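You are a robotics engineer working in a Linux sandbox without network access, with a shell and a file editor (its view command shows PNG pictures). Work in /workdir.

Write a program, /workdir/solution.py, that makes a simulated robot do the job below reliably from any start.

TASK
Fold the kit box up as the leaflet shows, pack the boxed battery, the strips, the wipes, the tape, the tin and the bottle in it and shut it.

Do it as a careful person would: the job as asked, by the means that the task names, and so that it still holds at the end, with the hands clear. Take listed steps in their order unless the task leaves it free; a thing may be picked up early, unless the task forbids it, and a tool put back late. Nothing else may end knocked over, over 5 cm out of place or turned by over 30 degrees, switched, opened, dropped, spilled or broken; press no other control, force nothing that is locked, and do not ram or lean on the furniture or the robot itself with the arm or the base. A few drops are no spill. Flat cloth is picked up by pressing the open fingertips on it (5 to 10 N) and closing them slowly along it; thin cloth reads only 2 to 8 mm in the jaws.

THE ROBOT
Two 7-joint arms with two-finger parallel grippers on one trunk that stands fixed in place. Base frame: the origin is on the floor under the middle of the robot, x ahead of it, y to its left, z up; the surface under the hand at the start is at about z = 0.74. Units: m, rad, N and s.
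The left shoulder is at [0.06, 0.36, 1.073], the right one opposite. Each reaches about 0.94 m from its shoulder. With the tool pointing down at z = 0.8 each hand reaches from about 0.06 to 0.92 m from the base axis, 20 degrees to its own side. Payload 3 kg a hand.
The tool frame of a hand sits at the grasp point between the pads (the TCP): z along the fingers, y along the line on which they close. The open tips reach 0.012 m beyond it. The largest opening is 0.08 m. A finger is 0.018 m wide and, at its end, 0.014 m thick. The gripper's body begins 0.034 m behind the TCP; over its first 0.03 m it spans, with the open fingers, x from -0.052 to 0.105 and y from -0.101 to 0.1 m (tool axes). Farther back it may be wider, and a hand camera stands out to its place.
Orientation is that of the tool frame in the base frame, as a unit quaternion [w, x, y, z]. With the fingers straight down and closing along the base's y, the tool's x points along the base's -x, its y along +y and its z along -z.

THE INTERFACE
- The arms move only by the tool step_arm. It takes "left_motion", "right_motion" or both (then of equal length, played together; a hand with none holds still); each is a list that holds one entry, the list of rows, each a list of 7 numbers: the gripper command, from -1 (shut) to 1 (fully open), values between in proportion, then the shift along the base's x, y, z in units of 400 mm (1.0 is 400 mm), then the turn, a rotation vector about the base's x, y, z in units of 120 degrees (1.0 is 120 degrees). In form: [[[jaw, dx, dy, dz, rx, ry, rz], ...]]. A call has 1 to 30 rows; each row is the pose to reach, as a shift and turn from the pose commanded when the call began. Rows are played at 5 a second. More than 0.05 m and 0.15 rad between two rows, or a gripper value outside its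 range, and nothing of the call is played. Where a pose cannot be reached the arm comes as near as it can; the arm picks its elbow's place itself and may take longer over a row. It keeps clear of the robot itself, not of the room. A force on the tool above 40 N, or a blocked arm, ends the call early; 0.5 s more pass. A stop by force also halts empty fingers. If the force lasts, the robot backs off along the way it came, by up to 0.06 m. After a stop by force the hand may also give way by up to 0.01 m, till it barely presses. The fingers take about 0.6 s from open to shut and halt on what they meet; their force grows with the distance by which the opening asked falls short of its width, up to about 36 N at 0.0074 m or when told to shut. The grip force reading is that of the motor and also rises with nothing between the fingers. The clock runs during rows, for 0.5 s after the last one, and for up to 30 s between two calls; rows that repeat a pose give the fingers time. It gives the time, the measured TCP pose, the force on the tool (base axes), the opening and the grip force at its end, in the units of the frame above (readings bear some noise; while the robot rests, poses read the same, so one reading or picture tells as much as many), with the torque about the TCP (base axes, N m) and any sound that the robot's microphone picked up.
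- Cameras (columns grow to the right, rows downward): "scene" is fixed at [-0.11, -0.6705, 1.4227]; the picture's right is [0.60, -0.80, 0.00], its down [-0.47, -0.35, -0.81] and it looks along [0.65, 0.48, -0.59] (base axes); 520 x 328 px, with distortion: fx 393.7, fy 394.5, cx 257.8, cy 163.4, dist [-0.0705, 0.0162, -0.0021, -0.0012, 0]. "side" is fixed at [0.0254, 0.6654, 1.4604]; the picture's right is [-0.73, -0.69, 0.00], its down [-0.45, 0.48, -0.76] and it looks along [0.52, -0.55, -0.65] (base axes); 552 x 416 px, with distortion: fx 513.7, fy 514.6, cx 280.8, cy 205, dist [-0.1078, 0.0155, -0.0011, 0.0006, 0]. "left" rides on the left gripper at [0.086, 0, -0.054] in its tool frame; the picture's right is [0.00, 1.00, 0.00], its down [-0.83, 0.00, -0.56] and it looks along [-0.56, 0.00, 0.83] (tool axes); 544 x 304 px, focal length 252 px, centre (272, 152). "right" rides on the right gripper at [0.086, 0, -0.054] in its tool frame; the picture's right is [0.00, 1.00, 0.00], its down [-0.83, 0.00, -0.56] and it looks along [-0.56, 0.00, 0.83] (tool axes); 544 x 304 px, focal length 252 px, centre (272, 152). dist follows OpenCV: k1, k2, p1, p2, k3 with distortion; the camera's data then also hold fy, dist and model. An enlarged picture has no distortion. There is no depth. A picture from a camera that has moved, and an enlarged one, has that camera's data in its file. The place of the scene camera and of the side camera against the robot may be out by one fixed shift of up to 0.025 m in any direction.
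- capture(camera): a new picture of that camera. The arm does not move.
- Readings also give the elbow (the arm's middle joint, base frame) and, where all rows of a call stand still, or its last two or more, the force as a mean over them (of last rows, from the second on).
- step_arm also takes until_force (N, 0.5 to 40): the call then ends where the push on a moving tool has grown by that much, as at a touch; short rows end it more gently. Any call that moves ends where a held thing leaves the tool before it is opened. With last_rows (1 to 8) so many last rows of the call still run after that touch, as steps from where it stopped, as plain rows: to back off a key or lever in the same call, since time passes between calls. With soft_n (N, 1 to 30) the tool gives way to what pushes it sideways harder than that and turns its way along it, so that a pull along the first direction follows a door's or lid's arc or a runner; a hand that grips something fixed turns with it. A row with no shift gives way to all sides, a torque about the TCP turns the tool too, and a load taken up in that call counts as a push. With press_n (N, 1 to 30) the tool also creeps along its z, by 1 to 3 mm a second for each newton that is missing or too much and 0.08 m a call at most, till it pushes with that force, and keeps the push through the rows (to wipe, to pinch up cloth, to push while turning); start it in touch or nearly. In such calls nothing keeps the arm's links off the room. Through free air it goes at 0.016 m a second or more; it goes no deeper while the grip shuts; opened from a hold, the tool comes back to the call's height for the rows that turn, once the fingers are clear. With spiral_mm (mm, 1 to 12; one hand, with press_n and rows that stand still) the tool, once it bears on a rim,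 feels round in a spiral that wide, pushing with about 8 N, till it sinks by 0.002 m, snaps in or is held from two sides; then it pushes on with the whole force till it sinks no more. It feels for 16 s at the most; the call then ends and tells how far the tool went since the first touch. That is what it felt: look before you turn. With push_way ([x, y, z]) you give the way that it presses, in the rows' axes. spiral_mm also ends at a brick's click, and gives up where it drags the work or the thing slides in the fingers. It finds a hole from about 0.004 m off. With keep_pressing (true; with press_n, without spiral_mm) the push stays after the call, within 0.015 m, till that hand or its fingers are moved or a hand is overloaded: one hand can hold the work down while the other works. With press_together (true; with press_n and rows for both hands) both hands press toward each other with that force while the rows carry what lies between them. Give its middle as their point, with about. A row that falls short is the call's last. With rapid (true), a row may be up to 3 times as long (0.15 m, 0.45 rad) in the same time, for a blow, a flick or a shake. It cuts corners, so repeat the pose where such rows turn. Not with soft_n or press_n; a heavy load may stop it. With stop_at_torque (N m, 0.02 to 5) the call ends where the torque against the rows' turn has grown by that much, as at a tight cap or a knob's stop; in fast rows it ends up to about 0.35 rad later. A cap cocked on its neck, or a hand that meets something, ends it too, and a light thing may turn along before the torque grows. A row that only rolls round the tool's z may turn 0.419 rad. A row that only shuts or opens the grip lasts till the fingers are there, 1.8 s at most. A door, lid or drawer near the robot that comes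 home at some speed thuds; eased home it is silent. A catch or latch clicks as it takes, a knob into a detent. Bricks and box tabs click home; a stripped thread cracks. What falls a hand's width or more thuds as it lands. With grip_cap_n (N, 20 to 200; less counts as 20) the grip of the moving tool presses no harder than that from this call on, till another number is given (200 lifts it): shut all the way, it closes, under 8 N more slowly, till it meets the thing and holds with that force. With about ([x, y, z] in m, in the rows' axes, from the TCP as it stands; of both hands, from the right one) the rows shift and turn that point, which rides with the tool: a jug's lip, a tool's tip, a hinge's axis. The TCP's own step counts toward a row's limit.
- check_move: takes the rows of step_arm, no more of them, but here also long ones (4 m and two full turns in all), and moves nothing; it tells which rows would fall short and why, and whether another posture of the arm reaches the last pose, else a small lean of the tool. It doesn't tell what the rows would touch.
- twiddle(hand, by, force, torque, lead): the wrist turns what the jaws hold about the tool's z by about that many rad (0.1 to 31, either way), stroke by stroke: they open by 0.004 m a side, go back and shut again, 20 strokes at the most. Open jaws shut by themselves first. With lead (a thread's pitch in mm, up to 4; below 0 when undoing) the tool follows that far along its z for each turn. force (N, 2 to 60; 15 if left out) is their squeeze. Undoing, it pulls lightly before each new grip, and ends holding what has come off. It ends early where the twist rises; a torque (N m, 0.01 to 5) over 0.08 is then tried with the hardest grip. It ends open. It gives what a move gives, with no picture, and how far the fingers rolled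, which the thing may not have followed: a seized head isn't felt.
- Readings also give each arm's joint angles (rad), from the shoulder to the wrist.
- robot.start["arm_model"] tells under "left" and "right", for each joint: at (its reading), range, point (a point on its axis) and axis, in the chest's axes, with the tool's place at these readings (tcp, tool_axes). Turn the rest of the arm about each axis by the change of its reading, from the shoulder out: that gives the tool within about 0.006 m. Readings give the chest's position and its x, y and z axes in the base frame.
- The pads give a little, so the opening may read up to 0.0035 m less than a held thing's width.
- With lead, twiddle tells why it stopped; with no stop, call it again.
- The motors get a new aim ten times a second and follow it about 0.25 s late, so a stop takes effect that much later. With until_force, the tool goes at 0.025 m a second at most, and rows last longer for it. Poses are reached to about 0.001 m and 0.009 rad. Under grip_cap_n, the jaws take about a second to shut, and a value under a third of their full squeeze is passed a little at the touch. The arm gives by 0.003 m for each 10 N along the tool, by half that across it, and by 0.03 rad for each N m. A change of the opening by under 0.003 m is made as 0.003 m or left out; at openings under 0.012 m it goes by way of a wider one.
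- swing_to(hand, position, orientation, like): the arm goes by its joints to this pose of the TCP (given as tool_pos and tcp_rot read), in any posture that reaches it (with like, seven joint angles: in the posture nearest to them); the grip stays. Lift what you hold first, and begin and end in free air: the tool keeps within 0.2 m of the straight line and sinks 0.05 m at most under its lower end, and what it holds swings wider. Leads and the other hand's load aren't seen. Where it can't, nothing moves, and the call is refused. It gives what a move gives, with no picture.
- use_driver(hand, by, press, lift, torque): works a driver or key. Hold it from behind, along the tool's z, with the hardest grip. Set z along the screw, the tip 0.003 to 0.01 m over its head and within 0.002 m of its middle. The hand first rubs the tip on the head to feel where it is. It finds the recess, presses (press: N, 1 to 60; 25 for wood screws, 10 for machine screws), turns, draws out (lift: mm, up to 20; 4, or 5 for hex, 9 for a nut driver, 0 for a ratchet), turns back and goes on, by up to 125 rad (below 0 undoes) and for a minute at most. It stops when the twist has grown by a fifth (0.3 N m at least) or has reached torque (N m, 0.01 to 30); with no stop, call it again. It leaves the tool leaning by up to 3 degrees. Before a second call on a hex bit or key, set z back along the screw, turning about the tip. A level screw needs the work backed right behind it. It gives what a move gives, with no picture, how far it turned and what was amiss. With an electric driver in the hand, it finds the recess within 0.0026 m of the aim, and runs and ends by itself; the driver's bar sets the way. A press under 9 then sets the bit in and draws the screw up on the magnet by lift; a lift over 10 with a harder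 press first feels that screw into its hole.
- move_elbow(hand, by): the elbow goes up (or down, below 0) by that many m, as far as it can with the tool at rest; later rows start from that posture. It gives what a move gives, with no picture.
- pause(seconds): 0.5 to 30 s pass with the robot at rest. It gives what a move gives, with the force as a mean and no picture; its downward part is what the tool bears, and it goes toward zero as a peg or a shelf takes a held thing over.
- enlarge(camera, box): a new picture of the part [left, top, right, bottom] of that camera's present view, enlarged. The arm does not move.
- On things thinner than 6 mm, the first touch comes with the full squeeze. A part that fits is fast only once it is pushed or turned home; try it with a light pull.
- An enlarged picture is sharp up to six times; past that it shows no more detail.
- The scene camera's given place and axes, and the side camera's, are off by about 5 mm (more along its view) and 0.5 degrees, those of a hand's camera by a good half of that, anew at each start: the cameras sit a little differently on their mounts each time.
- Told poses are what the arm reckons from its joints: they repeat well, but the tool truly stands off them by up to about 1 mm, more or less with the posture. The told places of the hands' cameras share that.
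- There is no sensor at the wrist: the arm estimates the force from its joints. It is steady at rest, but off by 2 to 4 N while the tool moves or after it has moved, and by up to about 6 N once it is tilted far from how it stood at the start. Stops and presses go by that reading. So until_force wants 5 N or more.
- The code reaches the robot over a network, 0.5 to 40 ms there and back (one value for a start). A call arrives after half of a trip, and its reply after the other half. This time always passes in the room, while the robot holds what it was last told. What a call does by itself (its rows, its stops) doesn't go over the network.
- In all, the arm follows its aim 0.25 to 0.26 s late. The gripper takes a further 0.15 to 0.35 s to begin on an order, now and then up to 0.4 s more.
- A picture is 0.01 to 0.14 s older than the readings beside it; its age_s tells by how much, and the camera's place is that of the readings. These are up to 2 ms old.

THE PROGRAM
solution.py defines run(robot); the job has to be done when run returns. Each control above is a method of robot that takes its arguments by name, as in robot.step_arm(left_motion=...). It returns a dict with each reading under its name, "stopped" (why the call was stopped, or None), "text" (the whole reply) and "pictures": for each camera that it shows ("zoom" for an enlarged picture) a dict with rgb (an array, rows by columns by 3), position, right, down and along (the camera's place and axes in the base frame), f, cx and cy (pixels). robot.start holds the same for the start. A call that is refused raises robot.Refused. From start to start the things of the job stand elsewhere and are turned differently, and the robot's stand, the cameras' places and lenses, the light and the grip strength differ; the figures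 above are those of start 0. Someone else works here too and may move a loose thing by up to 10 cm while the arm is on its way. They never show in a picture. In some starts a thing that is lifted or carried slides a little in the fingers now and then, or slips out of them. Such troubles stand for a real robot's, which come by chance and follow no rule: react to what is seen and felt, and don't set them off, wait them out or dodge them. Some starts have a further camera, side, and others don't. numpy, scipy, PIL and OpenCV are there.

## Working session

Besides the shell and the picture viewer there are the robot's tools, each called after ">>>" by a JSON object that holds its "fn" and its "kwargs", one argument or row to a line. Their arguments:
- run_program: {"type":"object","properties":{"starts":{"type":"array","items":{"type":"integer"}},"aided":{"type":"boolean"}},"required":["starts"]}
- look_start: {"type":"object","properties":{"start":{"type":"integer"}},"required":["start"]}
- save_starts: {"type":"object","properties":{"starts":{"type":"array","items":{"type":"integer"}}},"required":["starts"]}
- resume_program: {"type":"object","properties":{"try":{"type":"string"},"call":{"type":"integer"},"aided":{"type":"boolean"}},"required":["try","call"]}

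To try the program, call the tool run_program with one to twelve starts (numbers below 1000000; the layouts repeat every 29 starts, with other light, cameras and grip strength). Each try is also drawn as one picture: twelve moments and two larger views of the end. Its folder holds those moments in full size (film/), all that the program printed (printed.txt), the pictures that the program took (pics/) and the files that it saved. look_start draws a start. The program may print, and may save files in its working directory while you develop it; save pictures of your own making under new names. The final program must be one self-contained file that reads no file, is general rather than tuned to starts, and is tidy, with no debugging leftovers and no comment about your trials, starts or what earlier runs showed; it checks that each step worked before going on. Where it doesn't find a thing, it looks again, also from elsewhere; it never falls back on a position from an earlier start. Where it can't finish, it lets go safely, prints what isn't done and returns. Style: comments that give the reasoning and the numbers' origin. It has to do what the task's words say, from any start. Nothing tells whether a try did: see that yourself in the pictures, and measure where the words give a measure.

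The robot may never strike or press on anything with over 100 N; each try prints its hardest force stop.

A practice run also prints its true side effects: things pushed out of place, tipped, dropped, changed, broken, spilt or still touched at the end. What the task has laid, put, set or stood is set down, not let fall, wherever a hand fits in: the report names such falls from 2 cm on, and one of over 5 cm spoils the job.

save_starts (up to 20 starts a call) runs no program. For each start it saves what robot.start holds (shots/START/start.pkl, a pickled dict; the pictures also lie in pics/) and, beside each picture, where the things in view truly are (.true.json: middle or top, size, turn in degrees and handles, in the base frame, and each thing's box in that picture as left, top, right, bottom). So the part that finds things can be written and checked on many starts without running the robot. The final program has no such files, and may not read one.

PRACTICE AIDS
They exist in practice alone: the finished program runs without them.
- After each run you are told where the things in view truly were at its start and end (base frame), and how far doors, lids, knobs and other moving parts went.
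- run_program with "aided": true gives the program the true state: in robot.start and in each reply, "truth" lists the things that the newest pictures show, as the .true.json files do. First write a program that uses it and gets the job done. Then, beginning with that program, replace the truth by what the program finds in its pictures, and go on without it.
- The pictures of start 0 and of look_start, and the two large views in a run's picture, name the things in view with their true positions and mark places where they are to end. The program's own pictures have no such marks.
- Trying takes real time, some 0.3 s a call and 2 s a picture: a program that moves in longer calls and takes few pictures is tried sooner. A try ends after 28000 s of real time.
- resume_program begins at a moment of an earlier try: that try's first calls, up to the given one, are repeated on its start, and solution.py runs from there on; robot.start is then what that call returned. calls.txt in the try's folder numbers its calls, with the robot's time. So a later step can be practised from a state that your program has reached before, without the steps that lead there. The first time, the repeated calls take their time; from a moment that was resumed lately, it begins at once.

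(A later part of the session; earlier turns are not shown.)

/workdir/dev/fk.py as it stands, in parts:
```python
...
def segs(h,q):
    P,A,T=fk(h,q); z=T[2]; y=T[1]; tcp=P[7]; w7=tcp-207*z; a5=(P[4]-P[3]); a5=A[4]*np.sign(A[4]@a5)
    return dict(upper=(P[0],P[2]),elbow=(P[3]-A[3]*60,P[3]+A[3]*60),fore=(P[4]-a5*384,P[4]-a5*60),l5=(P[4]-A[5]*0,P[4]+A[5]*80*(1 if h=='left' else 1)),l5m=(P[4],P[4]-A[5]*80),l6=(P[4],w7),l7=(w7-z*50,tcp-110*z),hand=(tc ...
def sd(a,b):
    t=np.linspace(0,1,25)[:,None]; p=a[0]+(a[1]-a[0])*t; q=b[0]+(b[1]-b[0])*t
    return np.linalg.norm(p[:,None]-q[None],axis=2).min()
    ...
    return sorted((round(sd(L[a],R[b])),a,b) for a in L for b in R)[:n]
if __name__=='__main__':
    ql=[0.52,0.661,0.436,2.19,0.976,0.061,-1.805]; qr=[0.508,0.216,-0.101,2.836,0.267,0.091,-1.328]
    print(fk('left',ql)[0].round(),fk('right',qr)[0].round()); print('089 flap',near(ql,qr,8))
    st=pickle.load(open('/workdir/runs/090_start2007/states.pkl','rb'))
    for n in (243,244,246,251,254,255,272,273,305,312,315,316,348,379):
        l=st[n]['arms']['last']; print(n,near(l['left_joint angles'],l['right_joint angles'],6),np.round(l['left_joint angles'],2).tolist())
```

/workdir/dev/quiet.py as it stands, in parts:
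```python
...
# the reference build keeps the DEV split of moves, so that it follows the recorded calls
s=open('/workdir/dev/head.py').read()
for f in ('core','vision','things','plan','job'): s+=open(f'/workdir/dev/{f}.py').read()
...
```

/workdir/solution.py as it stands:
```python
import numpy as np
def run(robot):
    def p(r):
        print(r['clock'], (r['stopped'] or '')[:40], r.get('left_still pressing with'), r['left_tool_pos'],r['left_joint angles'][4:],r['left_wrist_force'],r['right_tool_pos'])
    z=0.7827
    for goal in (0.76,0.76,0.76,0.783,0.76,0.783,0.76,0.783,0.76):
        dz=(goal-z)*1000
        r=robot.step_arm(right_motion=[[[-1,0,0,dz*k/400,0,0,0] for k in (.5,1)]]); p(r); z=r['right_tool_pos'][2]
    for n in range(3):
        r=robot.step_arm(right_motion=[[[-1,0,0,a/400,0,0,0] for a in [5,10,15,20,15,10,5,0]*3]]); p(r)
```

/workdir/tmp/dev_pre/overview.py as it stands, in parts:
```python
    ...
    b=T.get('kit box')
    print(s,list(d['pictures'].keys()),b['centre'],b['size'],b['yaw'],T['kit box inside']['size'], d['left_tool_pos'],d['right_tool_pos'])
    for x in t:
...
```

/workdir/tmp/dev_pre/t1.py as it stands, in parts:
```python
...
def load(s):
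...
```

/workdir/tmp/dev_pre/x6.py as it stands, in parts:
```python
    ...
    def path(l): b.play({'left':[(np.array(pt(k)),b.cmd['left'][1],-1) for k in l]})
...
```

View /workdir/runs/093_start2007/film.png

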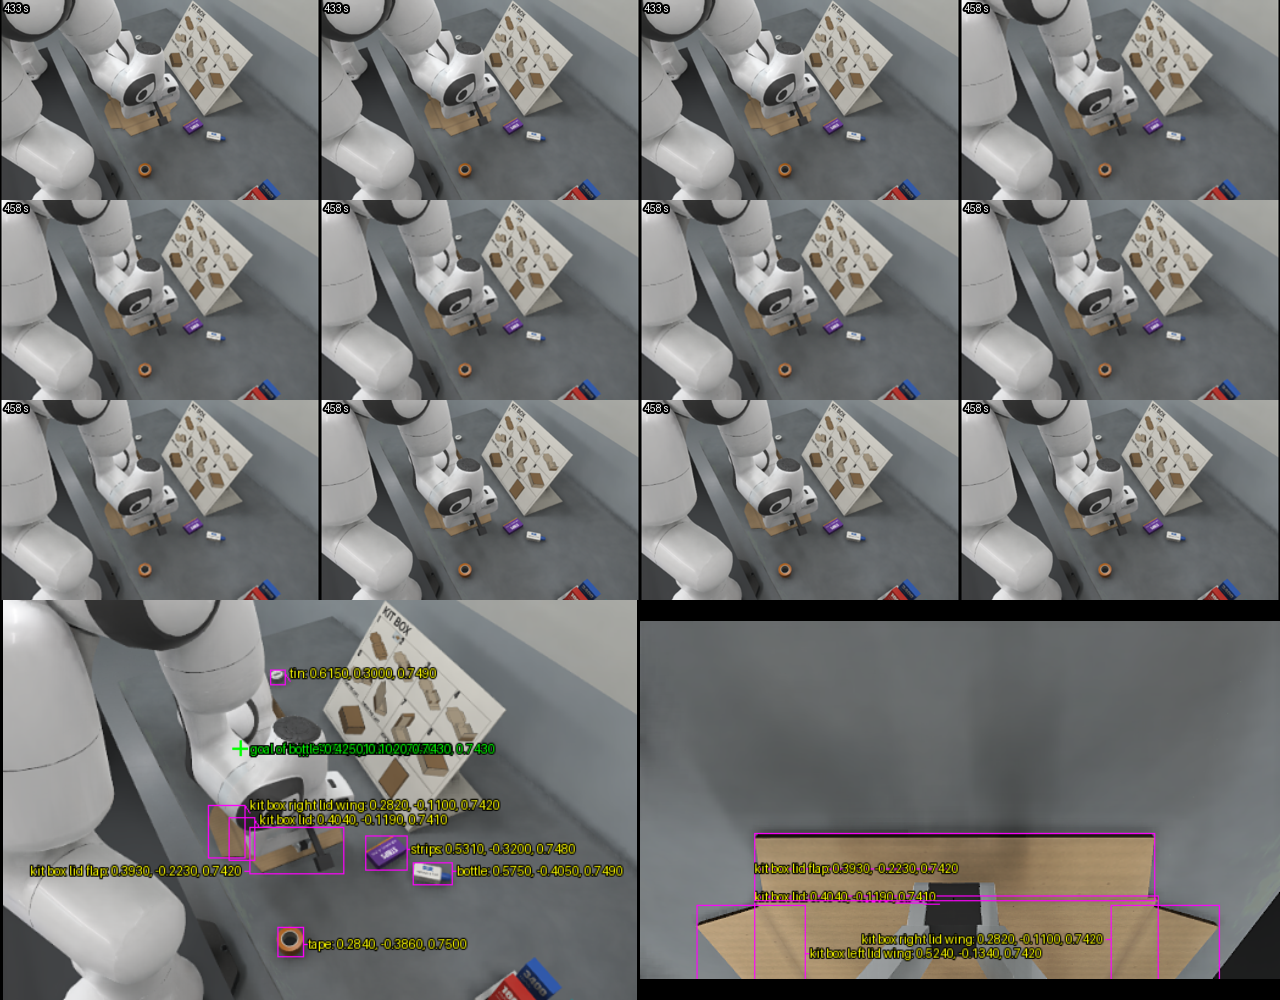

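```bash
cd /workdir; cat > dev/fk2.py <<'E'
import sys; sys.path.insert(0,'/workdir/dev')
from fk import *
import glob,re
def S(h,q):
    s=segs(h,q); s['l5']=s['l5m' if h=='left' else 'l5']; del s['l5m']; del s['upper']; return s
def gap(ql,qr):
    L,R=S('left',ql),S('right',qr)
    return min((round(sd(L[a],R[b]))+(12 if a==b=='hand' else 0),a,b) for a in L for b in R)
if __name__=='__main__':
  for d in sorted(glob.glob('/workdir/runs/086_start*'))+['/workdir/runs/090_start2007']:
    st=pickle.load(open(d+'/states.pkl','rb')); per={}
    for n,s in st.items():
        l=s['arms']['last']
        if np.linalg.norm(np.subtract(l['left_tool_pos'],l['right_tool_pos']))>0.4: continue
        k=len(s['job']['done']); g=gap(l['left_joint angles'],l['right_joint angles'])
        if k not in per or g<per[k][0]: per[k]=(g,n,s['job']['box'][2]['origin'][:2].round() if s['job']['box'] else None)
    print(d[-4:],per.get(8,[0,0,0])[2],' '.join(f"{k}:{v[0][0]}{v[0][1]}/{v[0][2]}" for k,v in per.items() if v[0][0]<135))
E
python3 dev/fk2.py
```

```text
1125 [472.  22.] 2:114l5/l7 7:107hand/hand 9:97hand/hand 10:121l6/l5 11:104hand/hand 16:128hand/hand 19:130l5/l5Traceback (most recent call last):
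  File "/workdir/dev/fk2.py", line 16, in <module>
    if k not in per or g<per[k][0]: per[k]=(g,n,s['job']['box'][2]['origin'][:2].round() if s['job']['box'] else None)
                                                                                            ~~~~~~~~^^^^^^^
KeyError: 'box'
```

```bash
cd /workdir; sed -i "s/if s\['job'\]\['box'\] else/if s['job'].get('box') else/" dev/fk2.py; python3 dev/fk2.py
```

```text
1125 [472.  22.] 2:114l5/l7 7:107hand/hand 9:97hand/hand 10:121l6/l5 11:104hand/hand 16:128hand/hand 19:130l5/l5
1126 [511.  47.] 2:103l5/l7 6:132l5/l5 7:106hand/hand 8:123l5/l5 9:97hand/hand 10:122hand/hand 11:104hand/hand 16:109hand/l7
1127 [479.  -2.] 2:117l5/l7 7:106hand/hand 9:97hand/hand 10:122hand/hand 11:104hand/hand 19:94hand/l5
1128 [503.  33.] 2:105l5/l7 7:108hand/hand 9:98hand/hand 10:120l7/l5 11:104hand/hand 14:128l5/hand 19:108hand/l5
1129 [455. 107.] 2:96l5/l6 3:130l5/l5 6:124l5/l5 7:102hand/hand 8:107l5/l5 9:97l5/hand 10:122hand/hand 11:103hand/hand 19:123l5/l7
1130 [519.  57.] 2:100l5/l7 7:106hand/hand 9:96hand/hand 10:120hand/hand 11:104hand/hand 19:122l5/l7
1131 [441.  92.] 2:102l5/l7 6:105l5/l5 7:108hand/hand 9:97hand/hand 10:119l7/l5 11:104hand/hand
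1132 [511.  22.] 2:113l5/l7 7:108hand/hand 9:97hand/hand 10:123l7/l5 11:105hand/hand 19:95hand/l5
1133 [479. -24.] 2:118l5/l7 7:106hand/hand 9:97hand/hand 10:119l7/l5 11:103hand/hand
1134 [563.  94.] 2:98l5/l7 7:107hand/hand 9:97hand/hand 10:124hand/hand 11:104hand/hand 19:120l5/l7
1135 [598. -67.] 2:101l6/l5 7:107hand/hand 9:98hand/hand 10:120l5/l6 11:102hand/hand 13:126hand/l5
1137 [424. 108.] 2:99l5/l7 3:127l5/l5 6:128l5/l5 7:106hand/hand 8:111l5/l5 9:98hand/hand 10:117l7/l5 11:103hand/hand
2007 [426. 107.] 2:97l5/l6 3:128l5/l5 6:130l5/l5 7:107hand/hand 8:109l5/l5 9:91l5/l7
```

```bash
cd /workdir && cp dev/solution_089.py solution.py && wc -l dev/*.py | tail -40
```

```text
  2248 dev/solution_089.py
    10 dev/sv.py
    41 dev/t1.py
     9 dev/t10.py
    14 dev/t11.py
     9 dev/t12.py
    15 dev/t13.py
    12 dev/t14.py
    26 dev/t15.py
    15 dev/t16.py
    19 dev/t17.py
    15 dev/t18.py
    13 dev/t19.py
    10 dev/t2.py
    13 dev/t20.py
    12 dev/t21.py
    15 dev/t3.py
    32 dev/t4.py
    12 dev/t5.py
    13 dev/t6.py
    15 dev/t7.py
    25 dev/t8.py
    28 dev/t9.py
   303 dev/things.py
    24 dev/tl.py
     6 dev/tt.py
   284 dev/vision.py
     3 dev/x.py
    17 dev/x1.py
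    24 dev/x2.py
    14 dev/x3.py
    21 dev/x4.py
    30 dev/x5.py
    15 dev/x6.py
    12 dev/x7.py
    15 dev/xc.py
    24 dev/xc2.py
    26 dev/xd.py
     3 dev/xw.py
 11775 total
```

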